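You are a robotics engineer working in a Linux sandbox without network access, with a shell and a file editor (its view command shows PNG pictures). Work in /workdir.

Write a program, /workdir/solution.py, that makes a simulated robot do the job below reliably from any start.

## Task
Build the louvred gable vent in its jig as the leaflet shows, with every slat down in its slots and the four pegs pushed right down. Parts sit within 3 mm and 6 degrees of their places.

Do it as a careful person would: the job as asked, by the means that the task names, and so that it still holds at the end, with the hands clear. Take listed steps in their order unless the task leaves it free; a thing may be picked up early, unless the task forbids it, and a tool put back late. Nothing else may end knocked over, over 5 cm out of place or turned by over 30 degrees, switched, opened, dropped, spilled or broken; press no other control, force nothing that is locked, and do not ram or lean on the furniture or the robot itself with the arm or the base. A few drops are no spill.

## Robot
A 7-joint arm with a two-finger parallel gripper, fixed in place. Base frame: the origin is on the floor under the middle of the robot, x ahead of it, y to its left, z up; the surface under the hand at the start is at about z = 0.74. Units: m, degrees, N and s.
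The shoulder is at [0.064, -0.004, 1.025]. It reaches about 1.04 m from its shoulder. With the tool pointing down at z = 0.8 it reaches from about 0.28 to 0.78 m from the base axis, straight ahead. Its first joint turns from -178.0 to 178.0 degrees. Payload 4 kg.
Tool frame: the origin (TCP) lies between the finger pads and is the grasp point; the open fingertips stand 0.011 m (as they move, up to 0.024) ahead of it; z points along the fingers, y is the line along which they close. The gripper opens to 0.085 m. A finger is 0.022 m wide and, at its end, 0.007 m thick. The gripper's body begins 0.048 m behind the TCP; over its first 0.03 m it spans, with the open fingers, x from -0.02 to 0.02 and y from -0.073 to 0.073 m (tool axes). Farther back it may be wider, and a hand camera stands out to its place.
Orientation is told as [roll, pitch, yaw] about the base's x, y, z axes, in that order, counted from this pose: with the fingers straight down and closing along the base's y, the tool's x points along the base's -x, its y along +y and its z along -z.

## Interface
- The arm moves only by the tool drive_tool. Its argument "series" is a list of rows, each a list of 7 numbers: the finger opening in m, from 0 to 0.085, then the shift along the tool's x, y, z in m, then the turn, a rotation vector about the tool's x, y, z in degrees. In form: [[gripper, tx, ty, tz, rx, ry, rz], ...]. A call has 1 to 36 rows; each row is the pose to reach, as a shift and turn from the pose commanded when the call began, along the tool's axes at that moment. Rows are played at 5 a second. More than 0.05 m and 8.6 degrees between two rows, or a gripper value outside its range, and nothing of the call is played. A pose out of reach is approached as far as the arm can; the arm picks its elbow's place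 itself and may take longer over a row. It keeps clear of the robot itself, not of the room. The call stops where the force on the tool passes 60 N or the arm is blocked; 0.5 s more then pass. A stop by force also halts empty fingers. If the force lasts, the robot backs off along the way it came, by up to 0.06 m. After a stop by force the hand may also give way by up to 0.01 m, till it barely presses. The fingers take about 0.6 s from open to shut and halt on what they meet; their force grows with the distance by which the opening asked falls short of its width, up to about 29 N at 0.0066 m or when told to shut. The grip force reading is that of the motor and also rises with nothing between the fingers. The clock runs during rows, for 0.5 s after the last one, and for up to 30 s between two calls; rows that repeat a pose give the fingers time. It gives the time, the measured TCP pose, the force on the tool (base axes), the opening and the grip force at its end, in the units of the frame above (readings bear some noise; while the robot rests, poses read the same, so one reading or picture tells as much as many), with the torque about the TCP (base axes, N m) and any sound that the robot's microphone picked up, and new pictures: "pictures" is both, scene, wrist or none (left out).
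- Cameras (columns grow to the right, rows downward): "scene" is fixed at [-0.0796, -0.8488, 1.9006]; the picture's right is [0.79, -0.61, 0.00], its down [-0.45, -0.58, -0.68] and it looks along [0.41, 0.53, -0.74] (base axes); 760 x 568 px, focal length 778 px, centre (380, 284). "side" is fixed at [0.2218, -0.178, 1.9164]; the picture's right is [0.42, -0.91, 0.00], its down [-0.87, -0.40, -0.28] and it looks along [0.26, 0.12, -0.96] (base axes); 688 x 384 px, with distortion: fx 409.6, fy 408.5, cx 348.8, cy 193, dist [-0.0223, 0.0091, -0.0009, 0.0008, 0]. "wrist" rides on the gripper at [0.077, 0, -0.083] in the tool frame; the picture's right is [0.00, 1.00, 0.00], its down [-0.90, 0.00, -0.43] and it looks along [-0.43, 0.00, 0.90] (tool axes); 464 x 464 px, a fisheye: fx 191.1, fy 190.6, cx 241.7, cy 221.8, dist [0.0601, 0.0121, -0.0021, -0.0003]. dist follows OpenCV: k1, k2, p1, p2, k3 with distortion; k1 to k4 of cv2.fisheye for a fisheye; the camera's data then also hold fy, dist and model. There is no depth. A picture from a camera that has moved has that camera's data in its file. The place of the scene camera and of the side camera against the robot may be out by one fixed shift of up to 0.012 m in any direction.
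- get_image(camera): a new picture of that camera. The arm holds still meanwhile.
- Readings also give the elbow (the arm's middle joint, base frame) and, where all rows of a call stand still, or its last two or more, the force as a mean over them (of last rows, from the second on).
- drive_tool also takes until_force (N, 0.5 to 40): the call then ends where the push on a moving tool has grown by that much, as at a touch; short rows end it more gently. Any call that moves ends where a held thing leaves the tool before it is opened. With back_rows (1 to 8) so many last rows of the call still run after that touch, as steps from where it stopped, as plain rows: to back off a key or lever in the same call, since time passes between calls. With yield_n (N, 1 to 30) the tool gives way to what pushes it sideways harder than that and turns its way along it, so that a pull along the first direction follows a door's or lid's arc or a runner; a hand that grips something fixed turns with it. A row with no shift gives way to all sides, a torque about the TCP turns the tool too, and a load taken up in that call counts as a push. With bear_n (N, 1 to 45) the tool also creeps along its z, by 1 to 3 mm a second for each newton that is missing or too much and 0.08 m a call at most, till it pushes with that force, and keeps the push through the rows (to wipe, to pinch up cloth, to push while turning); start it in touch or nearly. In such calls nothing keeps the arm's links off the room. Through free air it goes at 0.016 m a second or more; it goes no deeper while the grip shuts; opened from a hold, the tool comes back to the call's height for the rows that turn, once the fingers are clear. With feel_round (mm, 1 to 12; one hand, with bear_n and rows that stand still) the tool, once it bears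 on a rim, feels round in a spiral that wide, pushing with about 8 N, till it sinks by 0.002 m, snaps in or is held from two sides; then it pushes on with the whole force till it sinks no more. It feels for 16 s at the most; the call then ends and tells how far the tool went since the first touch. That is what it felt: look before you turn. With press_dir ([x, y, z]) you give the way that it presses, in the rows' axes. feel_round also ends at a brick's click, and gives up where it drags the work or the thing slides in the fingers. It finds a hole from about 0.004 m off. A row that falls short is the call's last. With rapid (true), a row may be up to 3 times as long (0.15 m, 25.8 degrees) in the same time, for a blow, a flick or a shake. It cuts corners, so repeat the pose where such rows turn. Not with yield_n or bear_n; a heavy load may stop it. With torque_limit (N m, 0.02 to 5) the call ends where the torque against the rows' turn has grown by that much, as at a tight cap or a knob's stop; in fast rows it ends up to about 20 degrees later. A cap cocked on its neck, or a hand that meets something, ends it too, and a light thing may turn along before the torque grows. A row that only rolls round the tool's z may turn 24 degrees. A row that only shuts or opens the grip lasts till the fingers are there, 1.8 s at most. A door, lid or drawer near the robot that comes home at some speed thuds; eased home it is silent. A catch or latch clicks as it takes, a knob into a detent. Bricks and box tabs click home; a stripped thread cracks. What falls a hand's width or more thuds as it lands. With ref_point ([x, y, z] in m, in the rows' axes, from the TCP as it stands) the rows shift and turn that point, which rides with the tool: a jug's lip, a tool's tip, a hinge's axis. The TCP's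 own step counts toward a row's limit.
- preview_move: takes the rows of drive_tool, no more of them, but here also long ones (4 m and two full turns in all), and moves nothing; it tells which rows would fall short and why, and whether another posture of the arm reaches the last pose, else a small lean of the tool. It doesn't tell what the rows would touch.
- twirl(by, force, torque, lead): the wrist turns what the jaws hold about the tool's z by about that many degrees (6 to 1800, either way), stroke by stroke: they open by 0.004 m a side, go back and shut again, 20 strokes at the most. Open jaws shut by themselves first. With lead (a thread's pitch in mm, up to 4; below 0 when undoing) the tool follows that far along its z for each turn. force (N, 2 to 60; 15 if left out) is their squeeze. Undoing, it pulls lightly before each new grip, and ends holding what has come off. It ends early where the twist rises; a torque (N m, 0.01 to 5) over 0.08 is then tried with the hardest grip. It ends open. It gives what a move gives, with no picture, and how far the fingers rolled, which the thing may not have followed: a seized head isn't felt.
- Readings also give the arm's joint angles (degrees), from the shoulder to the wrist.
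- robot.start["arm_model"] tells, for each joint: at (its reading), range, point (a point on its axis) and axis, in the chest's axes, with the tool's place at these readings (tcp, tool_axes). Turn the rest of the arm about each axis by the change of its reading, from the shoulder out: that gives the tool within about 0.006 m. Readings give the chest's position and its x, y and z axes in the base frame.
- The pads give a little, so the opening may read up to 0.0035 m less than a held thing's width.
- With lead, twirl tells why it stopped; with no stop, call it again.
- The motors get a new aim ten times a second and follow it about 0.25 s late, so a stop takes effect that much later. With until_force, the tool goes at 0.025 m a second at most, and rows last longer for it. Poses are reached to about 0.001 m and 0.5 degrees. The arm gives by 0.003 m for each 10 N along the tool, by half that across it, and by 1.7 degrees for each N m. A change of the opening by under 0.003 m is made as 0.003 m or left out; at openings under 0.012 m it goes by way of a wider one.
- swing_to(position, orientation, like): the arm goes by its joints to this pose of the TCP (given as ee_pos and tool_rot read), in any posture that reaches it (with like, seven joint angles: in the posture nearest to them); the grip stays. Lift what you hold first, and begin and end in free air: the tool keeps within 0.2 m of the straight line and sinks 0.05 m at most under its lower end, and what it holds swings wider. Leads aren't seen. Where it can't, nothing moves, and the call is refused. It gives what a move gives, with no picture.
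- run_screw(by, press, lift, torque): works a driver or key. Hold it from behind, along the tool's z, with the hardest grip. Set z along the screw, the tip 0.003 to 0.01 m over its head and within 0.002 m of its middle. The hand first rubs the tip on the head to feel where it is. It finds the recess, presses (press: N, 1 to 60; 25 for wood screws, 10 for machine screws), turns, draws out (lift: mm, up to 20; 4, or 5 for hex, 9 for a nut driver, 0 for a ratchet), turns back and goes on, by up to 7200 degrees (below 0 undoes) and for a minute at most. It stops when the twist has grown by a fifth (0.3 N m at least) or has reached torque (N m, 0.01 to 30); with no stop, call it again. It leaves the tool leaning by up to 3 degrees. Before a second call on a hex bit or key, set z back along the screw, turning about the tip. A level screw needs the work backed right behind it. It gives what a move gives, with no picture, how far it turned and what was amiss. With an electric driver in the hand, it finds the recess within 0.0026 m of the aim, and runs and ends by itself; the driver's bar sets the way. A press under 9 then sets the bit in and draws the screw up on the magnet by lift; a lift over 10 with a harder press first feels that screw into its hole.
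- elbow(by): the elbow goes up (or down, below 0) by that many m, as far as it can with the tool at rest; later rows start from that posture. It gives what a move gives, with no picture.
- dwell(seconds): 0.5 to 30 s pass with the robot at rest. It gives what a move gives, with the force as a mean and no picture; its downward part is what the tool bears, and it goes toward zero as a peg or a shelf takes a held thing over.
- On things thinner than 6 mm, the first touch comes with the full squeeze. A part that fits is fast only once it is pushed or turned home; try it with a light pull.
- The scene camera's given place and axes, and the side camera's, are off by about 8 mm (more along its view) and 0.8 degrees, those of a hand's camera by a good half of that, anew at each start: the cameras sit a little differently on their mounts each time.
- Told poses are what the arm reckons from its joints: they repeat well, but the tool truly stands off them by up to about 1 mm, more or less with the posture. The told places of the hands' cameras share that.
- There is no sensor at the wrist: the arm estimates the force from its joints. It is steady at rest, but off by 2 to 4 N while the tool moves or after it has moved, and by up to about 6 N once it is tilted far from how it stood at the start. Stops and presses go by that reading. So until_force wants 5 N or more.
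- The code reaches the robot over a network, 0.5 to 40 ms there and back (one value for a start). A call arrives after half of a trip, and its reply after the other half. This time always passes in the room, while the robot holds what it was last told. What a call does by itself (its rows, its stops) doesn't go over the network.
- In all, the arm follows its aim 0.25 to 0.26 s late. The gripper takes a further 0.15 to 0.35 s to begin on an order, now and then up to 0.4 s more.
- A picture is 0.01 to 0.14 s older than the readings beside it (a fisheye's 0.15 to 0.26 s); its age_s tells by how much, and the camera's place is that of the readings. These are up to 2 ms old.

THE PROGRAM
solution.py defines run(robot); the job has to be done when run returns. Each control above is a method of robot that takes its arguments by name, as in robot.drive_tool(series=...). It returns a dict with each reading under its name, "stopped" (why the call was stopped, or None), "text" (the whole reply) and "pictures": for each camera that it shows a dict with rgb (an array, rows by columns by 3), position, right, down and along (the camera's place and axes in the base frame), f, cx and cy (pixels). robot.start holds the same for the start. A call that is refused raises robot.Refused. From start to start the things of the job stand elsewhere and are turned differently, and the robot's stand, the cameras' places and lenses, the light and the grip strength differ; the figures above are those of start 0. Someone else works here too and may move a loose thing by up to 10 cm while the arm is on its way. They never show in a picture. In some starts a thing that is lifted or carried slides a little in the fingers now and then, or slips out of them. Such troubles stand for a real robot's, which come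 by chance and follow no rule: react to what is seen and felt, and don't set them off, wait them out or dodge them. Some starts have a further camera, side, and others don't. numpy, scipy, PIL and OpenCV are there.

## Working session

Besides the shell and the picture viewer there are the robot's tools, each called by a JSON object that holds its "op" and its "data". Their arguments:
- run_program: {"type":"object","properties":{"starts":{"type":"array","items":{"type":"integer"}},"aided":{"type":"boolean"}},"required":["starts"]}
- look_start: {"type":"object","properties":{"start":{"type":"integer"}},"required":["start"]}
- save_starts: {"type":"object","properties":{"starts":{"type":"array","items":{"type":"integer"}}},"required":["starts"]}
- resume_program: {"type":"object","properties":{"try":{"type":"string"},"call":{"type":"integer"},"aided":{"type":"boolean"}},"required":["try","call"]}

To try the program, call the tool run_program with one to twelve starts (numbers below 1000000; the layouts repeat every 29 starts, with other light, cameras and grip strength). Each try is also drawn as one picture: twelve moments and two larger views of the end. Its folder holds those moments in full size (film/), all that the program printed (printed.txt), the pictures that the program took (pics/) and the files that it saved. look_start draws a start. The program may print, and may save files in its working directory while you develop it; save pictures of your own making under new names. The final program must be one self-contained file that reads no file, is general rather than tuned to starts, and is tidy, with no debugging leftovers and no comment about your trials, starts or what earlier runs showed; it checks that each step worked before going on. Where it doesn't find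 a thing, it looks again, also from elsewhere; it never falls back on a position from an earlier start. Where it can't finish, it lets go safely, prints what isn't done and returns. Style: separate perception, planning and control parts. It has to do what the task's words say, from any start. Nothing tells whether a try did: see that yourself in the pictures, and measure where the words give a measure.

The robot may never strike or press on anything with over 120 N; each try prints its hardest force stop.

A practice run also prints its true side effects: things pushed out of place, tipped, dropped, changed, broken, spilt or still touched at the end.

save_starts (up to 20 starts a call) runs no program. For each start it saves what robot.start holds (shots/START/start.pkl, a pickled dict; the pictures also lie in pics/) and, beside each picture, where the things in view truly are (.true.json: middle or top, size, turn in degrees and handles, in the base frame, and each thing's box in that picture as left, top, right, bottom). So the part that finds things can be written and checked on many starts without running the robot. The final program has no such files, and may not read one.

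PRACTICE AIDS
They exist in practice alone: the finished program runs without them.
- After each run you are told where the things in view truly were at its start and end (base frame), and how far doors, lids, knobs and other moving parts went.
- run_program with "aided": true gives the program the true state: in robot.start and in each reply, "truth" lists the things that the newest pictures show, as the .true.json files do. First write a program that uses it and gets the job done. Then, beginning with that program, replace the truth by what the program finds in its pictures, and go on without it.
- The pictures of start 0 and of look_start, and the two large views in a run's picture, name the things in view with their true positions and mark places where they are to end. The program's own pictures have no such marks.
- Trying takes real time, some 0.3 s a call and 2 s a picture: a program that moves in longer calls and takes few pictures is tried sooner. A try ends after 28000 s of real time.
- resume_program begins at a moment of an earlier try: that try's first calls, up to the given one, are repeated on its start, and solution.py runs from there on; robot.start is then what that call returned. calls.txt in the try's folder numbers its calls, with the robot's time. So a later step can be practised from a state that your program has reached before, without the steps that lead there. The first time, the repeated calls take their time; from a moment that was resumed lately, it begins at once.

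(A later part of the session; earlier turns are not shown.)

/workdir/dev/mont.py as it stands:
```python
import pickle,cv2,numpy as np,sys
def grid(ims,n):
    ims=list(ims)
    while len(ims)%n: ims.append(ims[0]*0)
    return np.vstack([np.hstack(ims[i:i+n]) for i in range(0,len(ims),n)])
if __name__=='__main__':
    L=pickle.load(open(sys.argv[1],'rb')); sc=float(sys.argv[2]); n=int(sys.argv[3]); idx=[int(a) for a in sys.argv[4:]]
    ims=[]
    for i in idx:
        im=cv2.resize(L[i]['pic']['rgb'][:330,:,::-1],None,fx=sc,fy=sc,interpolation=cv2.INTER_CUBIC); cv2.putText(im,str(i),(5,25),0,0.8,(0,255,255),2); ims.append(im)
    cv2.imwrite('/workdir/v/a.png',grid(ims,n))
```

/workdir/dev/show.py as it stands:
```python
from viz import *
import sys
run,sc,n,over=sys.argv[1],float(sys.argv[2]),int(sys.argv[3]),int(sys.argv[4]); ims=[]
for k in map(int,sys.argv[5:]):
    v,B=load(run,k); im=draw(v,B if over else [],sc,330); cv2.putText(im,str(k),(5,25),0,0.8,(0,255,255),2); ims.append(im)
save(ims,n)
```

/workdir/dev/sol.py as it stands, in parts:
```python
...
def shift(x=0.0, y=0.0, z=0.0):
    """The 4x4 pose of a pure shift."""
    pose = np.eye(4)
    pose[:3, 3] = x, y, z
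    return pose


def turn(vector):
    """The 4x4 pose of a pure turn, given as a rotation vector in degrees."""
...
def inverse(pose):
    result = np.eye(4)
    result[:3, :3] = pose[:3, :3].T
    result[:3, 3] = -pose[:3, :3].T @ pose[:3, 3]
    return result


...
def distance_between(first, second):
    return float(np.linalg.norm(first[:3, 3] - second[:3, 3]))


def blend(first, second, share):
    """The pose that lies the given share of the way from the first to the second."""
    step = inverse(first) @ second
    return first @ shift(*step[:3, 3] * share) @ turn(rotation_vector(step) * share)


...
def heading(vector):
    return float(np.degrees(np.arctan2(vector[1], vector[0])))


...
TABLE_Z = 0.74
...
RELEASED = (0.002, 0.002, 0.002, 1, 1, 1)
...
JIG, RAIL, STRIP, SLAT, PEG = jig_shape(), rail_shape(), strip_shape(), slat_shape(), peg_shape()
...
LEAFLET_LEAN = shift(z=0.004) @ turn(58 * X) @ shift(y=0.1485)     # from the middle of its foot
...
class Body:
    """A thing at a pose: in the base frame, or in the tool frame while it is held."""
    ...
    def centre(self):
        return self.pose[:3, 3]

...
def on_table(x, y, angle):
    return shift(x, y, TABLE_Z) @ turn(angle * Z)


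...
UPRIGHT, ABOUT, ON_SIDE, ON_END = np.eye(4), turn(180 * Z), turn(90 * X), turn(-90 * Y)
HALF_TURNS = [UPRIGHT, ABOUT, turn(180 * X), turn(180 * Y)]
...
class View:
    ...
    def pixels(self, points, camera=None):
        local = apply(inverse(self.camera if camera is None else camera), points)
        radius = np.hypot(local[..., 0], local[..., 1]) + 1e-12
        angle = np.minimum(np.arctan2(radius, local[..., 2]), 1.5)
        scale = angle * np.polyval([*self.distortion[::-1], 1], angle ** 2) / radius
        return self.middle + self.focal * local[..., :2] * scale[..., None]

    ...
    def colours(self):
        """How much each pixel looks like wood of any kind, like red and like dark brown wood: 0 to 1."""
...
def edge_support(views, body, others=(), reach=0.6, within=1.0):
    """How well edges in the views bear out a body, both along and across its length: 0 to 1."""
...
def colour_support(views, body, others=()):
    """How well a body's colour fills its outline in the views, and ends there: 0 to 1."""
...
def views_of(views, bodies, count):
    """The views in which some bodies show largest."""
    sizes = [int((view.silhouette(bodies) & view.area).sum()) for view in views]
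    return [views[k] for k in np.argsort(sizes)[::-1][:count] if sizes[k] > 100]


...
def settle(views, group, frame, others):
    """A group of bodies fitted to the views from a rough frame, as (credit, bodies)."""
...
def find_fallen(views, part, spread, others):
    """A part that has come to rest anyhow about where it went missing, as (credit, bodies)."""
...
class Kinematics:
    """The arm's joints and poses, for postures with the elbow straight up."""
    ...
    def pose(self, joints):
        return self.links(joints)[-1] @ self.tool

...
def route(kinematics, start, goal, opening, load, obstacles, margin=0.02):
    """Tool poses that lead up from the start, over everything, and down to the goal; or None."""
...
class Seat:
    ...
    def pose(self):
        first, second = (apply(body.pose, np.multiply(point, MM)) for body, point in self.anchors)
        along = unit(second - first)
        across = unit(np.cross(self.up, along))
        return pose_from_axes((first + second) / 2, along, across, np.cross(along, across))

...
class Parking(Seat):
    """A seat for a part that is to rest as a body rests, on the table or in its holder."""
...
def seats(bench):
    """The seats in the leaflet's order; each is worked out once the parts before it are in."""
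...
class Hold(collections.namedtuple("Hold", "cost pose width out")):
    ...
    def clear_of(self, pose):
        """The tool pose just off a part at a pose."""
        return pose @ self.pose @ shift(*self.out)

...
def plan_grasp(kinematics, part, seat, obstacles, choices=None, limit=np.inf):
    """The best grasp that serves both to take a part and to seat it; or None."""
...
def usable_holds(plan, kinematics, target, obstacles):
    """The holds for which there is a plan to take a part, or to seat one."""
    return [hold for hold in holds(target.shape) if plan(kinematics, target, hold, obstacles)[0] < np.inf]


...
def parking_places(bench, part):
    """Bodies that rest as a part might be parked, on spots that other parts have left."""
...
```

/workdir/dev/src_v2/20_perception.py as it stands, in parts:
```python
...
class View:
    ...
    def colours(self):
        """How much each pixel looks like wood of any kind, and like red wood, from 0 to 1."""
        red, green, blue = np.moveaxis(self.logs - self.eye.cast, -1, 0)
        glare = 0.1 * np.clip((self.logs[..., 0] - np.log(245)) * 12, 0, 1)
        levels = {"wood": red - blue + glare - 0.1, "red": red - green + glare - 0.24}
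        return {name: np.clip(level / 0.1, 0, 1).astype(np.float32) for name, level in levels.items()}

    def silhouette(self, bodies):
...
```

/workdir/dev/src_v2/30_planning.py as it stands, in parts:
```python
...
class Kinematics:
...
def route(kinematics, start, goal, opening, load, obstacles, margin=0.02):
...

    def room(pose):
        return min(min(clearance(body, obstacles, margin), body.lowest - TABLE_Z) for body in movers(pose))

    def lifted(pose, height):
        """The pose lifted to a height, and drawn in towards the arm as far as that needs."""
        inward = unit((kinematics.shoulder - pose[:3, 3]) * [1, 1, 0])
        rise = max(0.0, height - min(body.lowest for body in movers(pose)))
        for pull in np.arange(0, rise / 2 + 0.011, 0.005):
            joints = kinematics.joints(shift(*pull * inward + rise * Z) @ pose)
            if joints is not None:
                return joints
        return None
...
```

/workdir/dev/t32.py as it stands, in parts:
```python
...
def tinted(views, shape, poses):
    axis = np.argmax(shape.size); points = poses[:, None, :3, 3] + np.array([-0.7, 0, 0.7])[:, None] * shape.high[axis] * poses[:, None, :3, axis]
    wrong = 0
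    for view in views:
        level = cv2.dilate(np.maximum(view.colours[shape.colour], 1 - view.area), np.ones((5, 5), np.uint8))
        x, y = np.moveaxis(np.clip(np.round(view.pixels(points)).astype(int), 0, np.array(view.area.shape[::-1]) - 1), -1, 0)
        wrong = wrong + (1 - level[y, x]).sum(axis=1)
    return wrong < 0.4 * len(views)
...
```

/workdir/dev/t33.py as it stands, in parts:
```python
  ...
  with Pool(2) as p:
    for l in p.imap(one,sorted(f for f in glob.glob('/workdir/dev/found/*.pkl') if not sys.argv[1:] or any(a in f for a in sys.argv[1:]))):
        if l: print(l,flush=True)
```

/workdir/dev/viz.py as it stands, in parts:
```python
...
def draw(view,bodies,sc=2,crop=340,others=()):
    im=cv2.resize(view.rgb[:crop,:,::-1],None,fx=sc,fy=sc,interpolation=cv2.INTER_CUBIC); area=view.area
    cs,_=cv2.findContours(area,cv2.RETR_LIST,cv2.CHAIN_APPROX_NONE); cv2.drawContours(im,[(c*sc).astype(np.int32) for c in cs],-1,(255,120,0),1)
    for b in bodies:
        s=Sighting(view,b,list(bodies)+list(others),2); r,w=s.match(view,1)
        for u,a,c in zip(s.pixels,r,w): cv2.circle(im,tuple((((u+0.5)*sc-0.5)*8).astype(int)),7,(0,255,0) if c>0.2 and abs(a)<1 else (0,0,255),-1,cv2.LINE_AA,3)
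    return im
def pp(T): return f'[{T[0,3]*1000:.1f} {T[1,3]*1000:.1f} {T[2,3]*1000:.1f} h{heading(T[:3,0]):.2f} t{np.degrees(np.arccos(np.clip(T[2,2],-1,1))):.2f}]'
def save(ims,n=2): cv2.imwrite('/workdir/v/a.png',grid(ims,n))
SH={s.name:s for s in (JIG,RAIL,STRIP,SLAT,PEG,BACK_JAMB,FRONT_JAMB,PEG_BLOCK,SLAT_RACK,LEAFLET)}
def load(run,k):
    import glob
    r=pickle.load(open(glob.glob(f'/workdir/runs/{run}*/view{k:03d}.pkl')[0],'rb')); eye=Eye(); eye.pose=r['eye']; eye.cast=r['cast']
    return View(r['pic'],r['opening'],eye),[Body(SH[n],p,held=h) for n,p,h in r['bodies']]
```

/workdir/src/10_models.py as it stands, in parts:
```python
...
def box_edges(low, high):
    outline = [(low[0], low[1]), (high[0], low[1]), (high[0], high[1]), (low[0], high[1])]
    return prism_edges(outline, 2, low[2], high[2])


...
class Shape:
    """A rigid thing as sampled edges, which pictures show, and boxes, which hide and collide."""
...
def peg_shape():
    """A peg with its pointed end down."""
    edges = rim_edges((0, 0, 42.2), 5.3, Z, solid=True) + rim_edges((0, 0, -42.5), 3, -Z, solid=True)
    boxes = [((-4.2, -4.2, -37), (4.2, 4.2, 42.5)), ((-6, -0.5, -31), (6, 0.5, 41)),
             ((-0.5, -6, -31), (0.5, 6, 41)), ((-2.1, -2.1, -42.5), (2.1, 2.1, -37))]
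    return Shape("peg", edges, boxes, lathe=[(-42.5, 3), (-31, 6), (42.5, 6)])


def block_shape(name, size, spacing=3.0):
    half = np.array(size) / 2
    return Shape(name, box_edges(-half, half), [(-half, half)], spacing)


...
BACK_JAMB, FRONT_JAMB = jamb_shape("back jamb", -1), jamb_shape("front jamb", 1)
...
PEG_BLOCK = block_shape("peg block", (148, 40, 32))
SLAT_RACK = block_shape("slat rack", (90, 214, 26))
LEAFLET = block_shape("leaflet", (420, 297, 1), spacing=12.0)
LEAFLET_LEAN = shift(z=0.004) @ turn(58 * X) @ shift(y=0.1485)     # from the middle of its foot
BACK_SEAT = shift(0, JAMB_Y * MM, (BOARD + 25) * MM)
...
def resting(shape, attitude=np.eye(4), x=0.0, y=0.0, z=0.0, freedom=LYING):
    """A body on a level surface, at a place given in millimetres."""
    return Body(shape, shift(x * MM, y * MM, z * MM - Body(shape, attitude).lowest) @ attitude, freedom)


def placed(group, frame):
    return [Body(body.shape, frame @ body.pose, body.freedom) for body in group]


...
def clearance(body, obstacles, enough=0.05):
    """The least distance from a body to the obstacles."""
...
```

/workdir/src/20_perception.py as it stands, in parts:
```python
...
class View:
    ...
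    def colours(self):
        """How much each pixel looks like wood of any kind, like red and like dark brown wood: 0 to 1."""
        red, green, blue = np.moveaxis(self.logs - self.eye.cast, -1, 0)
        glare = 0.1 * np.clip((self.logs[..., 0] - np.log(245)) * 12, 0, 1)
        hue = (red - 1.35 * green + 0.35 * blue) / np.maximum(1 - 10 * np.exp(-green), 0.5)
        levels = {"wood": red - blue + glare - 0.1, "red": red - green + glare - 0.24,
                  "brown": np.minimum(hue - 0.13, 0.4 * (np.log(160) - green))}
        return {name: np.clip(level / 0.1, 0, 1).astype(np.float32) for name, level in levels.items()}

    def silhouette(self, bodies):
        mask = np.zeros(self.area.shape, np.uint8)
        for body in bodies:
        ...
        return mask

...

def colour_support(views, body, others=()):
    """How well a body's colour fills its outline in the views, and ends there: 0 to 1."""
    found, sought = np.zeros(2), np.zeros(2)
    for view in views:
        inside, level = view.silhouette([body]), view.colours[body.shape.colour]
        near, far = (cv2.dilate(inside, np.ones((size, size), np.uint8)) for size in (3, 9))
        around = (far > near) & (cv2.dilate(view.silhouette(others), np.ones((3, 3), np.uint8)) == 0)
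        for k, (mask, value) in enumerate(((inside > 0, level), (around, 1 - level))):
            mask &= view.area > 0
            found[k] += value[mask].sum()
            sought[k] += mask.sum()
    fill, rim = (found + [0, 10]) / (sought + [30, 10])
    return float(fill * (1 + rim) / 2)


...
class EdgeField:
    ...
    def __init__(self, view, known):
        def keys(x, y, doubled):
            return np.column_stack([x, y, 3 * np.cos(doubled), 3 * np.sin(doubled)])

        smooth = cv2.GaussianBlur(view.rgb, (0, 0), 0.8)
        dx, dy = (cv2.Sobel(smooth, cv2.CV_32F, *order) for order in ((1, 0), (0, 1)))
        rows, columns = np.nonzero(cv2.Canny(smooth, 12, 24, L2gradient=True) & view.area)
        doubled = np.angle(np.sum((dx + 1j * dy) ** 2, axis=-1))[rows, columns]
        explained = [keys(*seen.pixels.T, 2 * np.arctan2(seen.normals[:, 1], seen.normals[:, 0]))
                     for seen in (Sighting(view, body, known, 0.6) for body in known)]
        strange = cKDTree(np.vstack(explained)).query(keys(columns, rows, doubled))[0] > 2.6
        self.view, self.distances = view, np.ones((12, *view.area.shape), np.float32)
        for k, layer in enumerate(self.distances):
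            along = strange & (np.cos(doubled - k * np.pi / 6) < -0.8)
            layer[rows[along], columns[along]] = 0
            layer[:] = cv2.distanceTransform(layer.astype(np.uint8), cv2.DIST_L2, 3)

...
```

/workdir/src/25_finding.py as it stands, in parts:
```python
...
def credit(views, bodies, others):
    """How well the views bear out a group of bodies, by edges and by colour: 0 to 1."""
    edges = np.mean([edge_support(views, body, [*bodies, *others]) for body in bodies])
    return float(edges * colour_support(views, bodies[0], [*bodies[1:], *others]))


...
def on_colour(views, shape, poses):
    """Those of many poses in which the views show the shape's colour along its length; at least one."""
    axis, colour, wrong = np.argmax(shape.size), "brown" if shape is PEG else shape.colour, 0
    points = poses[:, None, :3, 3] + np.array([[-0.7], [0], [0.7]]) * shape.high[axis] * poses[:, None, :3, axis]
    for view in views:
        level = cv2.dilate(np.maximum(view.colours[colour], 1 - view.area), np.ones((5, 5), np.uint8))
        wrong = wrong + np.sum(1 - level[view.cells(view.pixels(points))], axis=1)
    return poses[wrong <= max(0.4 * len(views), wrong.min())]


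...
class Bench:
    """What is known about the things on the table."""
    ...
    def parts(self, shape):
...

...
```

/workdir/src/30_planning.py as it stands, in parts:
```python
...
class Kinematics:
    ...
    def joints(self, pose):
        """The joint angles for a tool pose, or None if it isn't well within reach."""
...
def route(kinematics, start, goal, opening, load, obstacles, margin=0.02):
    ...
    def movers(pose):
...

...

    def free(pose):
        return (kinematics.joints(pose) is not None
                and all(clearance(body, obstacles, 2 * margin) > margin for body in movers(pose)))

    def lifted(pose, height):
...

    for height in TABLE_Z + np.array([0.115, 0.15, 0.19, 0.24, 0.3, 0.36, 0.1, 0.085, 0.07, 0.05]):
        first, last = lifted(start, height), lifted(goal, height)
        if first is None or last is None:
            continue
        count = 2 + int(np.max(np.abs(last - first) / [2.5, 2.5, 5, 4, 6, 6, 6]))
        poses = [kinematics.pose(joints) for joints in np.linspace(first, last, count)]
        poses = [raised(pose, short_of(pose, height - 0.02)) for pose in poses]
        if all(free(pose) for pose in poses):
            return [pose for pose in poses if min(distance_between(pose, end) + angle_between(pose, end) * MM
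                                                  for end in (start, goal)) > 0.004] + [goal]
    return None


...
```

```bash
cd /workdir/dev; cat > t51.py <<'EOF'
from viz import *
run='017_start101'
V=[load(run,k) for k in range(133,137)]; views=[v for v,_ in V]; B=V[0][1]
peg=Body(PEG,on_table(0.1325,0.6162,133.38)@shift(z=0.006)@turn(90*X))
ims=[]
for flip in HALF_TURNS[::2]:
    s,(b,)=settle(views,[Body(PEG,peg.pose@flip)],UPRIGHT,B); print(s,edge_support(views,b,B),colour_support(views,b,B),pp(b.pose))
for v in views:
    u=v.pixels(b.centre[None])[0].astype(int).clip(50,280+np.array([130,0]))
    for bodies in ([],[b]):
        ims.append(draw(v,bodies,3,336,B)[(u[1]-50)*3:(u[1]+50)*3,(u[0]-50)*3:(u[0]+50)*3])
    ims.append(cv2.resize(np.dstack([v.colours['wood']]*2+[v.colours['brown']])[u[1]-50:u[1]+50,u[0]-50:u[0]+50]*255,None,fx=3,fy=3).astype(np.uint8))
save(ims,6); print(v.eye.cast)
EOF
OMP_NUM_THREADS=1 python3 t51.py; cp ../v/a.png ../v/b.png; python3 show.py 017_start100 1.3 2 0 18 19 20 21; grep -E "^c(5[0-9]|6[0-5]) " ../runs/017_start100/notes.txt | cut -c1-200
```

```text
0.05752223615704048 0.21292575458365157 0.2701516135026394 [132.0 613.5 746.0 h135.94 t90.00]
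0.06575375858309376 0.22713755638014102 0.2894887117348715 [131.1 613.6 746.0 h135.52 t90.00]
[ 0.04  0.   -0.07]
c51 v21   find_group front jamb 1 0.442 [405.3 -39.1 765.0 h-90.30 t0.00]
c51 v21   find_part front jamb 0.442 [405.3 -39.1 765.0 h-90.30 t0.00] last [377.8 -51.8 765.1 h-99.19 t0.00]
c65 v28   find_group front jamb 1 0.439 [405.2 -38.2 765.1 h-90.31 t0.00]
c65 v28   find_part front jamb 0.763 [405.3 -38.3 765.1 h-90.31 t179.99] last [377.8 -51.8 765.1 h-99.19 t0.00]
c65 v28   interim move 20.5
```

View /workdir/v/b.png

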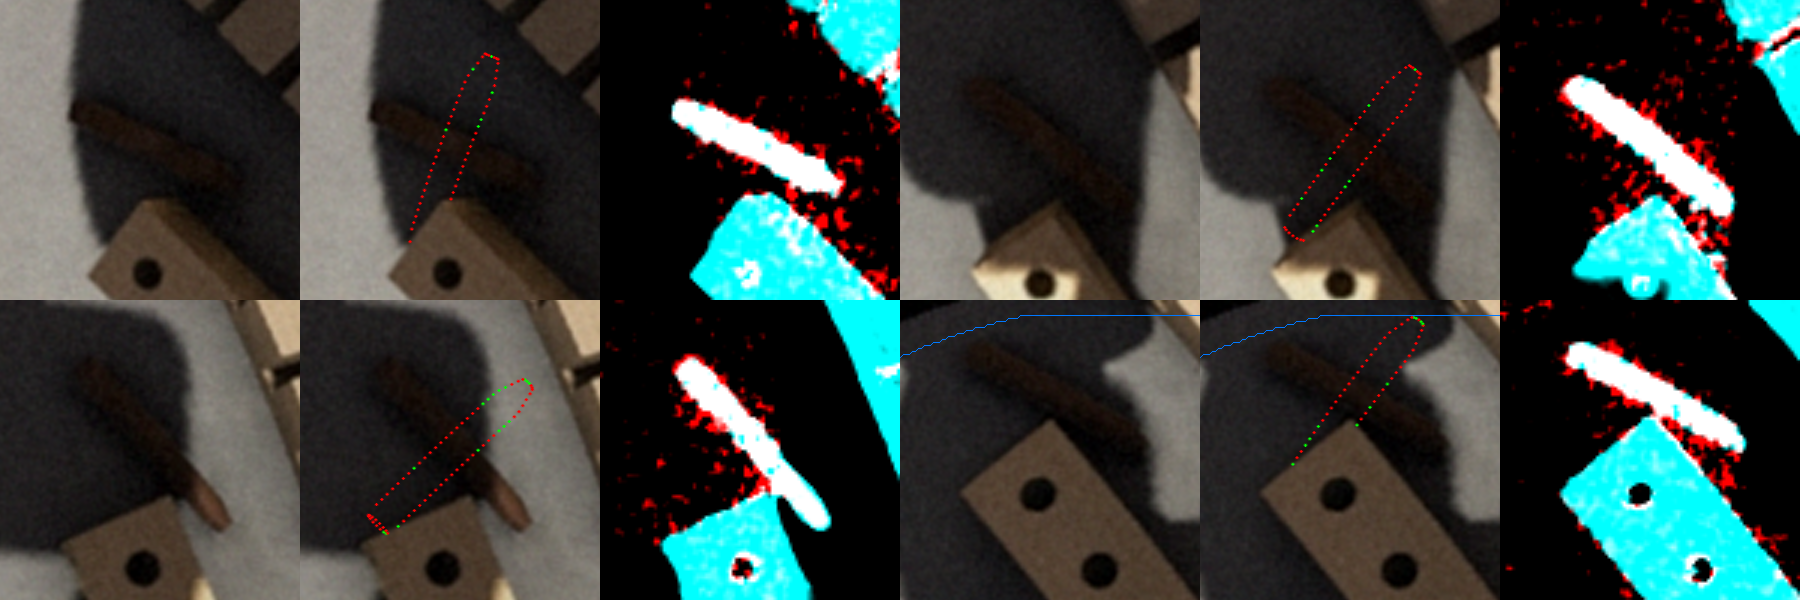

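View /workdir/v/a.png

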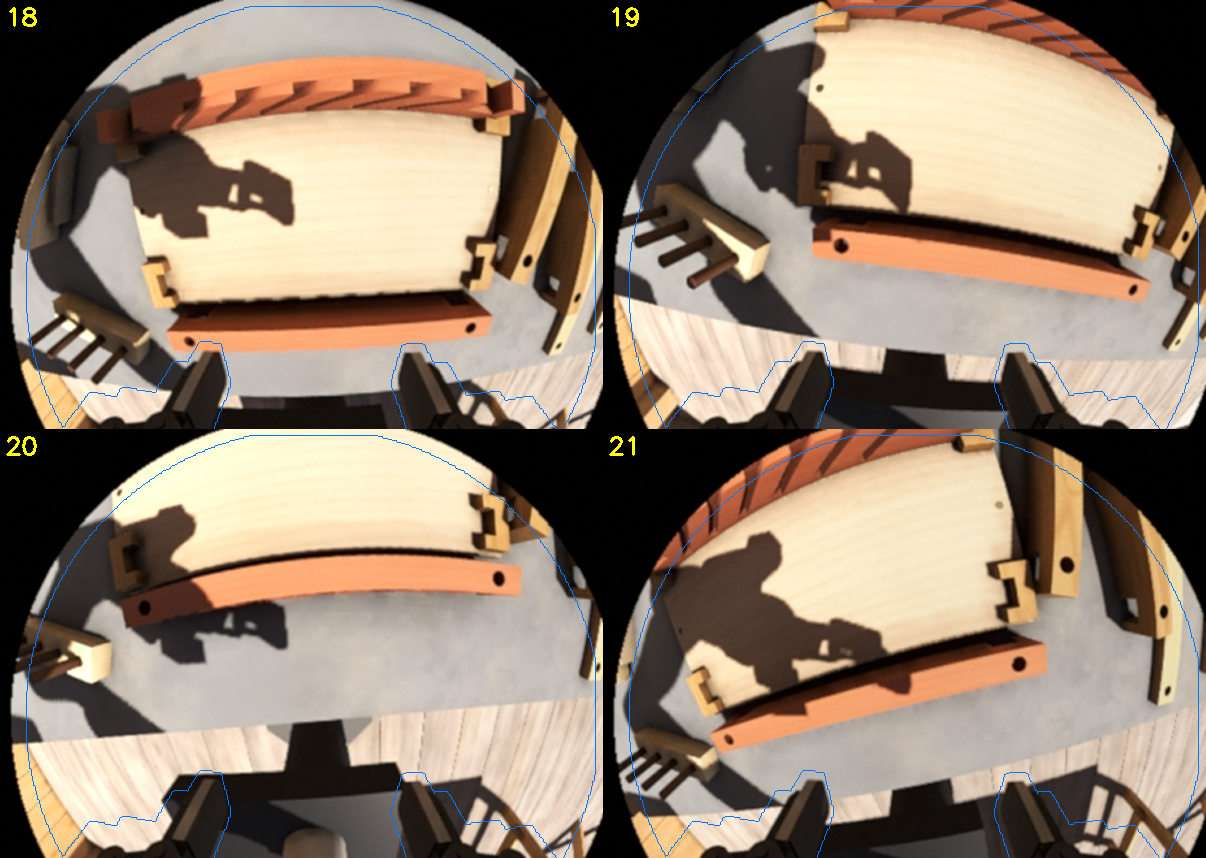

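```bash
cd /workdir/src; cat > /workdir/dev/ed.py <<'EOF'
def sub(f,a,b):
    f='/workdir/src/'+f; s=open(f).read(); assert s.count(a)==1,(f,a,s.count(a)); open(f,'w').write(s.replace(a,b))
EOF
cd ../dev; python3 - <<'EOF'
from ed import sub
sub('30_planning.py','''    def free(pose):
        return (kinematics.joints(pose) is not None
                and all(clearance(body, obstacles, 2 * margin) > margin for body in movers(pose)))
''','''    def room(pose):
        return min(clearance(body, obstacles, margin) for body in movers(pose))

    def free(pose):
        return kinematics.joints(pose) is not None and room(pose) >= margin

    def free_leg(end, top):
        shares = np.linspace(0, 1, 3 + int(distance_between(end, top) / 0.015))[1:-1]
        needed = min(room(end) - 0.002, margin / 2)
        return all(room(blend(end, top, share)) > needed for share in shares)
''')
sub('30_planning.py','''        if all(free(pose) for pose in poses):
''','''        if all(free(pose) for pose in poses) and free_leg(start, poses[0]) and free_leg(goal, poses[-1]):
''')
sub('10_models.py','''LEAFLET = block_shape("leaflet", (420, 297, 1), spacing=12.0)
''','''LEAFLET = leaflet_shape()
''')
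sub('10_models.py','''def block_shape(name, size, spacing=3.0):
    half = np.array(size) / 2
    return Shape(name, box_edges(-half, half), [(-half, half)], spacing)
''','''def block_shape(name, size):
    half = np.array(size) / 2
    return Shape(name, box_edges(-half, half), [(-half, half)])


def leaflet_shape():
    """The sheet, with the room behind it that its stand takes up."""
    edges = box_edges((-210, -148.5, -0.5), (210, 148.5, 0.5))
    return Shape("leaflet", edges, [((-210, -148.5, -120), (210, 148.5, 0.5))], spacing=12.0)
''')
sub('20_perception.py','''        rows, columns = np.nonzero(cv2.Canny(smooth, 12, 24, L2gradient=True) & view.area)
''','''        drawings = view.silhouette([body for body in known if body.shape is LEAFLET])
        rows, columns = np.nonzero(cv2.Canny(smooth, 12, 24, L2gradient=True) & (view.area > drawings))
''')
EOF
python3 build.py x_dev x_fall x_drop; cat t36.py t42.py | head -120; cat > t52.py <<'EOF'
from viz import *
import glob
for d in sorted(glob.glob('/workdir/runs/01[3467]*')):
    run=d.split('/')[-1]
    if len(glob.glob(d+'/view*'))<24: continue
    v,B=load(run,21); L=[b for b in B if b.shape is LEAFLET]
    if L: print(run[-3:],'%.0f'%(1000*min(clearance(b,L,0.2) for b in B if b.shape is not LEAFLET and not b.held)),end='; ')
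EOF
OMP_NUM_THREADS=1 python3 t52.py
```

```text
from falls import *
import time
from multiprocessing import Pool
def one(run):
    out=[]; extra=[]
    for r in falls(None,run):
        VB=[load(r['run'],k) for k in r['views']]; views=[v for v,_ in VB]; shape=SH[r['shape']]; others=[b for b in VB[0][1] if not b.held]
        for e in list(extra):
            f=Body(e.shape,e.pose); o=[b for b in others+extra if b is not e]; fit(views,[Unknown(f,RELEASED)],[f],o,(3,2,1.5,1))
            if edge_support(views,f,o)>0.6: e.pose=f.pose
        others=others+extra
        for o in list(others):
            if o.shape in (RAIL,STRIP,SLAT,PEG) and np.linalg.norm((o.centre-r['last'][:3,3])[:2])<0.15 and not any(np.linalg.norm(o.centre-t['centre'])<0.004 for t in r['truth']) and edge_support(views,o,others)<0.5: others.remove(o)
        if ONLY and r['shape'] not in ONLY: continue
        part=Body(shape,r['origin'],{SLAT:IN_RACK,PEG:IN_HOLE}.get(shape,LYING)); part.lost_at=r['last']; part.holder=next((o for o in others if o.shape is {SLAT:SLAT_RACK,PEG:PEG_BLOCK}.get(shape)),None)
        t0=time.process_time(); c,b=find_part(views,part,r['last'][:3,3],0.35,others); dt=time.process_time()-t0; b=b[0]
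        T=[t for t in r['truth'] if t['name']==NAMES[r['shape']] and all(np.linalg.norm(o.centre-t['centre'])>0.006 for o in others if o.shape is shape)]
        t=min(T,key=lambda t:np.linalg.norm(b.centre-t['centre'])) if T else None
        err=np.linalg.norm(b.centre-t['centre'])*1000 if t else -1; tilt=np.degrees(np.arccos(np.clip(b.pose[2,2],-1,1)))
        out.append(f"{r['id']} {r['shape'][:5]:5s} c{c:.2f} err {err:.1f} z{(b.centre[2]-TABLE_Z)*1000:.1f} tilt {tilt:.0f}/{t and t.get('tilt')} {'L' if b.freedom==LYING else 'R' if b.freedom==RELEASED else 'o'}{'H' if b.holder else ''} {dt:.0f}s"+(' <<<<' if not 0<=err<3 else ''))
        if 0<=err<3: extra.append(b); c2,b2=find_part(views,part,r['last'][:3,3],0.35,others+[b]); out[-1]+=f' false {c2:.2f}'
        r['found']=b.pose if 0<=err<3 else None; r['others']=[(o.shape.name,o.pose) for o in others]
        pickle.dump({k:r[k] for k in ('id','shape','found','others','run','views','origin')},open(f"/workdir/dev/found/{r['id'].replace('/','_')}.pkl",'wb'))
    return out
ONLY=[a for a in sys.argv[1:] if not a.isdigit()]
if __name__=='__main__':
    cv2.setNumThreads(1)
    with Pool(2) as p:
        for o in p.imap(one,[f'015_start{s}' for s in ([a for a in sys.argv[1:] if a.isdigit()] or (100,101,102,103,104,105,107,108,109,110))]): print('\n'.join(o),flush=True)
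from plan import *
from viz import SH, pp, save
def scene(id):
    r=pickle.load(open(f"/workdir/dev/found/{id.replace('/','_')}.pkl",'rb'))
    s=int(r['id'][:3])%29; K=Kinematics(pickle.load(open(f'/workdir/shots/{s}/start.pkl','rb'))); b=bench_of(s)
    shape=SH[r['shape']]; part=Body(shape,r['found'],LEANING); part.astray=True
    mine=min(b.parts(shape),key=lambda p:distance_between(p.pose,r['origin']))
    for seat in seats(b):
        if seat.shape is shape: break
        b.pick(b.parts(seat.shape)[0]); b.seated.append(Body(seat.shape,seat.pose))
    b.pick(mine); b.loose.append(part); return K,b,part,seat
def top(bodies,part,id,extra=(),R=0.25):
    im=np.full((450,450,3),255,np.uint8); c=part.centre
    px=lambda P:((P[:,:2]-c[:2])*[1,-1]*225/R+225).astype(np.int32)
    for o in sorted(bodies,key=lambda o:o.highest if o.shape is not LEAFLET else 0):
        for piece in apply(o.pose,o.shape.pieces):
            g=int(np.clip(230-(piece[:,2].max()-TABLE_Z)*2000,0,230)); cv2.fillConvexPoly(im,cv2.convexHull(px(piece)),(g,g,g) if o is not part else (0,0,255))
    for o in extra:
        for piece in apply(o.pose,o.shape.pieces): cv2.polylines(im,[cv2.convexHull(px(piece))],True,(255,0,0))
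    cv2.line(im,(225,225),tuple(px((c*[0.8,0.8,1])[None])[0]),(0,160,0)); cv2.putText(im,id,(3,18),0,0.6,(200,0,0),2); return im
if __name__=='__main__':
    ims=[]
    for id in sys.argv[1:]:
        K,b,part,seat=scene(id); ims.append(top(b.bodies(),part,id))
    save(ims,4)
120 27; 121 69; 122 13; 123 60; 124 51; 125 30; 126 60; 129 52; 130 61; 135 26; 142 -35; 146 23; 201 51; 202 5; 203 51; 204 36; 205 65; 206 26; 207 28; 208 48; 209 13; 210 60; 211 51; 212 35; 238 13; 240 50; 251 26; 258 17; 100 52; 101 61; 102 59; 103 53; 
```

```bash
cd /workdir/dev; cat > t53.py <<'EOF'
from viz import *
import glob,collections
R=collections.defaultdict(list)
for d in sorted(glob.glob('/workdir/runs/01[3-7]*')):
    run=d.split('/')[-1]
    if len(glob.glob(d+'/view*'))<24: continue
    v,B=load(run,21); L=[b for b in B if b.shape is LEAFLET]; J=[b for b in B if b.shape is JIG]
    if L:
        q=inverse(J[0].pose)@L[0].pose@inverse(LEAFLET_LEAN); n=min((b for b in B if b.shape is not LEAFLET and not b.held),key=lambda b:clearance(b,L,0.2))
        R[int(run.split('start')[1])%29].append('%s(%.0f %.0f %.0f %s %.0f)'%(run[:3]+run[-3:],*q[:2,3]*1000,heading(q[:3,0]),n.shape.name[:6],1000*clearance(n,L,0.2)))
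for k in sorted(R): print(k,*R[k])
EOF
OMP_NUM_THREADS=1 python3 t53.py
```

```text
0 014203(64 204 -0 cover  51)
1 013146(-8 180 16 jig 23) 014204(-20 172 10 slat 36)
2 014205(-8 196 8 jig 65)
3 014206(100 132 0 jig 26)
4 013120(-116 148 -4 jig 27) 014207(-128 156 -6 jig 28)
5 013121(4 204 -8 rail 69) 014208(-8 196 -12 jig 48)
6 013122(4 132 -4 jig 13) 014209(4 132 -4 jig 13) 016238(4 132 -4 jig 13)
7 013123(16 172 -2 jig 60) 014210(16 172 -2 jig 60)
8 013124(-68 196 -10 rail 51) 014211(-68 196 -10 rail 51) 016240(-68 196 -10 rail 50)
9 013125(-56 188 6 slat 30) 014212(-56 188 4 slat 35)
10 013126(-68 188 -6 jig 60)
13 013129(64 196 -10 rail 52) 015100(64 196 -10 rail 52) 017100(64 196 -10 rail 52)
14 013130(-116 172 4 jig 61) 015101(-116 172 4 jig 61) 017101(-116 172 4 jig 61)
15 015102(4 172 2 jig 59) 017102(4 172 2 jig 59)
16 015103(40 196 10 jig 53) 017103(40 196 10 jig 53)
17 015104(-68 148 -6 jig 20)
18 015105(64 132 -6 jig 13)
19 013135(-68 132 -0 jig 26) 016251(-68 132 -0 jig 26)
20 015107(-8 188 4 rail 49)
21 015108(100 172 6 jig 44)
22 015109(64 164 -4 jig 49)
23 015110(-92 148 10 jig 26)
26 013142(-56 108 -18 jig -35) 016258(4 156 10 jig 17)
27 014201(-56 164 0 slat 51)
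28 014202(76 140 8 jig 5)
```

```bash
cd /workdir/dev; cat > t54.py <<'EOF'
from viz import *
import glob,sol
from multiprocessing import Pool
def stats(views,b,B):
    near=views_of(views,[b],4); e=edge_support(near,b,B); w=colour_support(near,b,B); PEG.colour='brown'; br=colour_support(near,b,B); PEG.colour='wood'
    return f'e{e:.2f} w{w:.2f} b{br:.2f}'
def one(c):
    run,ks,found,others,origin,id=c
    VB=[load(run,k) for k in ks]; views=[v for v,_ in VB]; B=[Body(SH[n],p) for n,p in others] if others else [b for b in VB[0][1] if not b.held]
    b=Body(PEG,found); s,(b,)=settle(views_of(views,[b],4),[Body(PEG,found,RELEASED)],UPRIGHT,B); out=f'{id} true c{s:.2f} {stats(views,b,B)} z{(b.centre[2]-TABLE_Z)*1000:.0f}'
    part=Body(PEG,origin); part.lost_at=found
    for spread in (0.058,0.133):
        s,(f,)=find_fallen(views,part,spread,B+[b]); out+=f' | false c{s:.2f} {stats(views,f,B+[b])} d{distance_between(f.pose,b.pose)*1000:.0f} z{(f.centre[2]-TABLE_Z)*1000:.0f}'
    return out
C=[]
for f in sorted(glob.glob('found/*.pkl')):
    r=pickle.load(open(f,'rb'))
    if r['shape']=='peg' and r['found'] is not None: C.append((r['run'],r['views'],r['found'],r['others'],r['origin'],r['id']))
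for fl in (0,180):
    P=on_table(0.1325,0.6162,43.38+fl)@shift(z=0.006)@turn(90*Y)
    C.append(('017_start101',range(133,151 if fl else 137),P,None,P,f'101/{fl}'))
cv2.setNumThreads(1)
with Pool(2) as p:
    for l in p.imap(one,C): print(l,flush=True)
EOF
OMP_NUM_THREADS=1 python3 t54.py
```

```text
100/048 true c0.63 e0.70 w0.89 b0.78 z5 | false c0.32 e0.64 w0.55 b0.48 d74 z3 | false c0.39 e0.69 w0.57 b0.29 d400 z6
100/055 true c0.00 e0.83 w0.93 b0.69 z51 | false c0.30 e0.62 w0.54 b0.48 d174 z3 | false c0.31 e0.65 w0.53 b0.47 d173 z3
101/055 true c0.70 e0.80 w0.87 b0.64 z43 | false c0.35 e0.62 w0.62 b0.55 d206 z53 | false c0.37 e0.69 w0.60 b0.53 d216 z24
102/060 true c0.70 e0.86 w0.82 b0.70 z18 | false c0.56 e0.64 w0.98 b0.44 d13 z23 | false c0.28 e0.61 w0.51 b0.57 d87 z17
102/067 true c0.75 e0.87 w0.86 b0.67 z43 | false c0.35 e0.50 w0.86 b0.46 d126 z22 | false c0.35 e0.57 w0.90 b0.61 d130 z18
103/048 true c0.00 e0.62 w0.96 b0.75 z51 | false c0.27 e0.50 w0.61 b0.41 d214 z86 | false c0.26 e0.59 w0.50 b0.53 d467 z43
103/055 true c0.51 e0.58 w0.88 b0.81 z75 | false c0.36 e0.49 w0.81 b0.68 d176 z94 | false c0.26 e0.28 w0.94 b0.00 d419 z18
104/060 true c0.71 e0.78 w0.92 b0.81 z12 | false c0.56 e0.65 w0.95 b0.00 d177 z85 | false c0.67 e0.70 w0.95 b0.20 d201 z18
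104/067 true c0.75 e0.86 w0.87 b0.59 z43 | false c0.40 e0.44 w0.92 b0.00 d203 z68 | false c0.66 e0.70 w0.95 b0.23 d295 z68
107/060 true c0.70 e0.85 w0.83 b0.65 z42 | false c0.58 e0.66 w0.98 b0.28 d175 z78 | false c0.64 e0.68 w0.95 b0.00 d215 z31
107/067 true c0.70 e0.82 w0.85 b0.61 z43 | false c0.44 e0.52 w0.94 b0.00 d196 z86 | false c0.60 e0.69 w0.98 b0.24 d240 z51
108/060 true c0.00 e0.81 w0.90 b0.76 z62 | false c0.37 e0.50 w0.81 b0.34 d152 z64 | false c0.40 e0.61 w0.65 b0.59 d372 z6
109/054 true c0.75 e0.82 w0.92 b0.79 z6 | false c0.21 e0.67 w0.62 b0.57 d5 z6 | false c0.33 e0.59 w0.61 b0.73 d227 z22
109/061 true c0.00 e0.87 w0.96 b0.57 z50 | false c0.37 e0.82 w0.94 b0.79 d101 z6 | false c0.67 e0.71 w0.95 b0.22 d173 z32
110/060 true c0.70 e0.70 w0.99 b0.81 z18 | false c0.38 e0.60 w0.70 b0.76 d163 z53 | false c0.37 e0.64 w0.64 b0.71 d176 z34
110/067 true c0.00 e0.73 w0.59 b0.44 z51 | false c0.36 e0.68 w0.59 b0.26 d171 z66 | false c0.25 e0.55 w0.50 b0.58 d152 z22
101/0 true c0.04 e0.16 w0.25 b0.21 z5 | false c0.45 e0.51 w0.87 b0.27 d99 z31 | false c0.43 e0.49 w0.87 b0.27 d99 z31
101/180 true c0.06 e0.23 w0.27 b0.21 z6 | false c0.29 e0.48 w0.89 b0.82 d2 z6 | false c0.28 e0.46 w0.87 b0.81 d3 z7
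```

```bash
cd /workdir/dev; python3 - <<'EOF'
from ed import sub
sub('20_perception.py','''        levels = {"wood": red - blue + glare - 0.1, "red": red - green + glare - 0.24,
                  "brown": np.minimum(hue - 0.13, 0.4 * (np.log(160) - green))}
''','''        levels = {"wood": red - blue + glare - 0.1, "red": red - green + glare - 0.24}
        levels["brown"] = np.min([levels["wood"], hue - 0.13, 0.4 * (np.log(160) - green)], axis=0)
''')
sub('10_models.py','lathe=[(-42.5, 3), (-31, 6), (42.5, 6)])','lathe=[(-42.5, 3), (-31, 6), (42.5, 6)], colour="brown")')
sub('25_finding.py','''    axis, colour, wrong = np.argmax(shape.size), "brown" if shape is PEG else shape.colour, 0
''','''    axis, wrong = np.argmax(shape.size), 0
''')
sub('25_finding.py','view.colours[colour], 1 - view.area','view.colours[shape.colour], 1 - view.area')
s=open('t54.py').read()
s=s.replace("w=colour_support(near,b,B); PEG.colour='brown'; br=colour_support(near,b,B); PEG.colour='wood'","br=colour_support(near,b,B); PEG.colour='wood'; w=colour_support(near,b,B); PEG.colour='brown'").replace('43.38+fl','133.38+fl').replace("on_table(0.1325,0.6162,133.38+fl)@shift(z=0.006)@turn(90*Y)","on_table(0.1325,0.6162,43.38+fl)@shift(z=0.006)@turn(90*Y)@turn(0*Z)")
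s=s.replace("    b=Body(PEG,found); s,(b,)=settle(views_of(views,[b],4),[Body(PEG,found,RELEASED)],UPRIGHT,B)","    b=Body(PEG,found,RELEASED); b.holder=next(o for o in B if o.shape is PEG_BLOCK) if found[2,2]>0.9 else None; s,(b,)=settle(views_of(views,[b],4),[b],UPRIGHT,B)")
s=s.replace("P=on_table(0.1325,0.6162,43.38+fl)@shift(z=0.006)@turn(90*Y)@turn(0*Z)","P=on_table(0.1325,0.6162,133.38+fl)@shift(z=0.006)@turn(90*Y)")
open('t54.py','w').write(s)
EOF
python3 build.py x_dev x_fall x_drop; grep -n "P=on_table" t54.py; OMP_NUM_THREADS=1 python3 t54.py
```

```text
20:    P=on_table(0.1325,0.6162,133.38+fl)@shift(z=0.006)@turn(90*Y)
100/048 true c0.56 e0.70 w0.89 b0.79 z5 | false c0.27 e0.63 w0.55 b0.48 d74 z2 | false c0.33 e0.49 w0.62 b0.66 d421 z6
100/055 true c0.58 e0.83 w0.93 b0.70 z51 | false c0.28 e0.62 w0.89 b0.77 d117 z7 | false c0.28 e0.67 w0.53 b0.46 d173 z3
101/055 true c0.52 e0.80 w0.87 b0.65 z43 | false c0.22 e0.44 w0.57 b0.50 d164 z43 | false c0.31 e0.66 w0.60 b0.53 d214 z26
102/060 true c0.65 e0.86 w0.82 b0.76 z18 | false c0.38 e0.57 w0.98 b0.73 d123 z72 | false c0.41 e0.54 w0.97 b0.76 d123 z68
102/067 true c0.58 e0.87 w0.86 b0.67 z43 | false c0.35 e0.80 w0.82 b0.62 d129 z18 | false c0.34 e0.67 w0.51 b0.56 d177 z18
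103/048 true c0.47 e0.62 w0.96 b0.75 z51 | false c0.23 e0.46 w0.59 b0.56 d166 z51 | false c0.27 e0.56 w0.49 b0.54 d386 z83
103/055 true c0.47 e0.58 w0.88 b0.81 z75 | false c0.23 e0.35 w0.61 b0.62 d236 z6 | false c0.28 e0.57 w0.50 b0.55 d403 z85
104/060 true c0.63 e0.78 w0.92 b0.81 z12 | false c0.25 e0.58 w0.98 b0.43 d203 z70 | false c0.31 e0.46 w0.97 b0.63 d234 z55
104/067 true c0.51 e0.86 w0.87 b0.59 z43 | false c0.33 e0.56 w0.87 b0.66 d83 z24 | false c0.31 e0.57 w0.50 b0.54 d208 z18
107/060 true c0.55 e0.85 w0.83 b0.65 z42 | false c0.25 e0.43 w0.67 b0.59 d95 z6 | false c0.14 e0.59 w0.98 b0.26 d184 z65
107/067 true c0.50 e0.82 w0.85 b0.61 z43 | false c0.19 e0.40 w0.64 b0.53 d155 z5 | false c0.18 e0.60 w0.58 b0.32 d230 z41
108/060 true c0.00 e0.81 w0.90 b0.76 z62 | false c0.30 e0.52 w0.64 b0.65 d279 z30 | false c0.36 e0.55 w0.65 b0.65 d317 z6
109/054 true c0.64 e0.82 w0.92 b0.78 z6 | false c0.50 e0.66 w0.98 b0.75 d203 z68 | false c0.38 e0.58 w0.61 b0.72 d227 z22
109/061 true c0.50 e0.87 w0.96 b0.57 z50 | false c0.32 e0.61 w0.68 b0.58 d94 z20 | false c0.49 e0.66 w0.69 b0.83 d252 z23
110/060 true c0.57 e0.70 w0.99 b0.81 z18 | false c0.44 e0.63 w0.70 b0.78 d163 z54 | false c0.44 e0.67 w0.64 b0.73 d176 z34
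110/067 true c0.33 e0.73 w0.59 b0.46 z51 | false c0.28 e0.55 w0.50 b0.57 d159 z22 | false c0.27 e0.55 w0.46 b0.55 d186 z22
101/0 true c0.40 e0.48 w0.88 b0.83 z6 | false c0.24 e0.40 w0.99 b0.67 d175 z59 | false c0.28 e0.38 w0.99 b0.83 d195 z46
101/180 true c0.36 e0.44 w0.88 b0.83 z7 | false c0.32 e0.47 w0.99 b0.75 d188 z37 | false c0.18 e0.56 w0.59 b0.33 d408 z6
```

```bash
cd /workdir/dev; python3 - <<'EOF'
from ed import sub
sub('10_models.py','lathe=[(-42.5, 3), (-31, 6), (42.5, 6)], colour="brown")','lathe=[(-42.5, 3), (-31, 6), (42.5, 6)])')
sub('25_finding.py','''    axis, wrong = np.argmax(shape.size), 0
''','''    axis, colour, wrong = np.argmax(shape.size), "brown" if shape is PEG else shape.colour, 0
''')
sub('25_finding.py','view.colours[shape.colour], 1 - view.area','view.colours[colour], 1 - view.area')
sub('20_perception.py','''def colour_support(views, body, others=()):
    """How well a body's colour fills its outline in the views, and ends there: 0 to 1."""
''','''def colour_support(views, body, others=(), colour=None):
    """How well a body's colour, or another, fills its outline in the views, and ends there: 0 to 1."""
''')
sub('20_perception.py','view.colours[body.shape.colour]\n','view.colours[colour or body.shape.colour]\n')
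sub('25_finding.py','''    return float(edges * colour_support(views, bodies[0], [*bodies[1:], *others]))
''','''    darkness = colour_support(views, bodies[0], others, "brown") / 0.55 if bodies[0].shape is PEG else 1
    return float(edges * colour_support(views, bodies[0], [*bodies[1:], *others]) * min(1, darkness))
''')
EOF
python3 build.py x_dev x_fall x_drop; cat > t55.py <<'EOF'
from plan import *
from viz import load,pp
def bench_from(run,k):
    v,B=load(run,k); b=Bench(); b.missing=[]
    b.fixtures=[x for x in B if x.shape in (JIG,LEAFLET)]; b.jig=b.fixtures[0]; b.seated=[x for x in B if x.shape is BACK_JAMB]; b.loose=[x for x in B if x not in b.fixtures+b.seated and not x.held]
    return b
if __name__=='__main__':
    K=Kinematics(pickle.load(open('/workdir/shots/13/start.pkl','rb'))); b=bench_from('017_start100',30); part=b.parts(FRONT_JAMB)[0]; part.astray=True
    b.vacated=placed([resting(FRONT_JAMB)],on_table(0.3778,-0.0518,-99.19)); seat=next(seats(b)); rest=b.bodies(part)
    T=usable_holds(plan_taking,K,part,rest); S=usable_holds(plan_seating,K,seat,rest); print(len(T),len(S))
    for place in parking_places(b,part):
        f=plan_grasp(K,part,Parking(place),rest,T); s=plan_grasp(K,place,seat,rest,S)
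        if f or s: print(pp(place.pose),place.pose[:3,2].round(1),f and round(f.cost,1),s and round(s.cost,1),f and s and bool(route(K,f.hold.clear_of(place.pose@f.seated),s.hold.clear_of(place.pose@s.taken),s.opening,None,rest+[place])))
EOF
OMP_NUM_THREADS=1 python3 t55.py
```

```text
224 224
[377.8 -51.8 904.0 h-99.19 t90.00] [0.2 1.  0. ] 2.7 0.0 False
[377.8 -51.8 904.0 h-99.19 t90.00] [-0.2 -1.   0. ] 2.6 0.0 False
[377.8 -51.8 904.0 h-54.19 t90.00] [-0.6  0.8  0. ] 3.2 1.9 False
[377.8 -51.8 904.0 h-54.19 t90.00] [ 0.6 -0.8  0. ] 4.4 1.0 False
[377.8 -51.8 904.0 h-9.19 t90.00] [-1.   0.2  0. ] 4.4 None None
[377.8 -51.8 904.0 h-9.19 t90.00] [ 1.  -0.2  0. ] None 2.7 None
[377.8 -51.8 904.0 h35.81 t90.00] [-0.8 -0.6  0. ] 3.2 1.9 False
[377.8 -51.8 904.0 h35.81 t90.00] [0.8 0.6 0. ] 4.4 1.0 False
[377.8 -51.8 904.0 h80.81 t90.00] [-0.2 -1.   0. ] 2.7 0.0 False
[377.8 -51.8 904.0 h80.81 t90.00] [0.2 1.  0. ] 2.6 0.0 False
[377.8 -51.8 904.0 h125.81 t90.00] [ 0.6 -0.8  0. ] 4.4 1.0 False
[377.8 -51.8 904.0 h125.81 t90.00] [-0.6  0.8  0. ] 3.2 1.9 False
[377.8 -51.8 904.0 h170.81 t90.00] [ 1.  -0.2  0. ] None 2.7 None
[377.8 -51.8 904.0 h170.81 t90.00] [-1.   0.2  0. ] 4.5 None None
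[377.8 -51.8 904.0 h-144.19 t90.00] [0.8 0.6 0. ] 4.4 1.0 False
[377.8 -51.8 904.0 h-144.19 t90.00] [-0.8 -0.6  0. ] 3.2 1.9 False
[390.6 27.2 904.0 h-99.19 t90.00] [0.2 1.  0. ] 2.7 0.0 False
[390.6 27.2 904.0 h-99.19 t90.00] [-0.2 -1.   0. ] 2.6 0.0 False
[390.6 27.2 904.0 h80.81 t90.00] [-0.2 -1.   0. ] 2.7 0.0 False
[390.6 27.2 904.0 h80.81 t90.00] [0.2 1.  0. ] 2.6 0.0 False
[365.0 -130.8 904.0 h-99.19 t90.00] [0.2 1.  0. ] 2.7 0.0 False
[365.0 -130.8 904.0 h-99.19 t90.00] [-0.2 -1.   0. ] 2.6 0.0 False
[365.0 -130.8 904.0 h-54.19 t90.00] [-0.6  0.8  0. ] 3.9 None None
[365.0 -130.8 904.0 h-54.19 t90.00] [ 0.6 -0.8  0. ] None 2.2 None
[365.0 -130.8 904.0 h-9.19 t90.00] [-1.   0.2  0. ] 4.9 None None
[365.0 -130.8 904.0 h-9.19 t90.00] [ 1.  -0.2  0. ] None 3.2 None
[365.0 -130.8 904.0 h35.81 t90.00] [-0.8 -0.6  0. ] 2.7 0.0 False
[365.0 -130.8 904.0 h35.81 t90.00] [0.8 0.6 0. ] 2.6 0.2 False
[365.0 -130.8 904.0 h80.81 t90.00] [-0.2 -1.   0. ] 2.7 0.0 False
[365.0 -130.8 904.0 h80.81 t90.00] [0.2 1.  0. ] 2.6 0.0 False
[365.0 -130.8 904.0 h125.81 t90.00] [ 0.6 -0.8  0. ] None 2.2 None
[365.0 -130.8 904.0 h125.81 t90.00] [-0.6  0.8  0. ] 4.0 None None
[365.0 -130.8 904.0 h170.81 t90.00] [ 1.  -0.2  0. ] None 3.2 None
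[365.0 -130.8 904.0 h170.81 t90.00] [-1.   0.2  0. ] 5.0 None None
[365.0 -130.8 904.0 h-144.19 t90.00] [0.8 0.6 0. ] 2.7 0.2 False
[365.0 -130.8 904.0 h-144.19 t90.00] [-0.8 -0.6  0. ] 2.6 0.0 False
```

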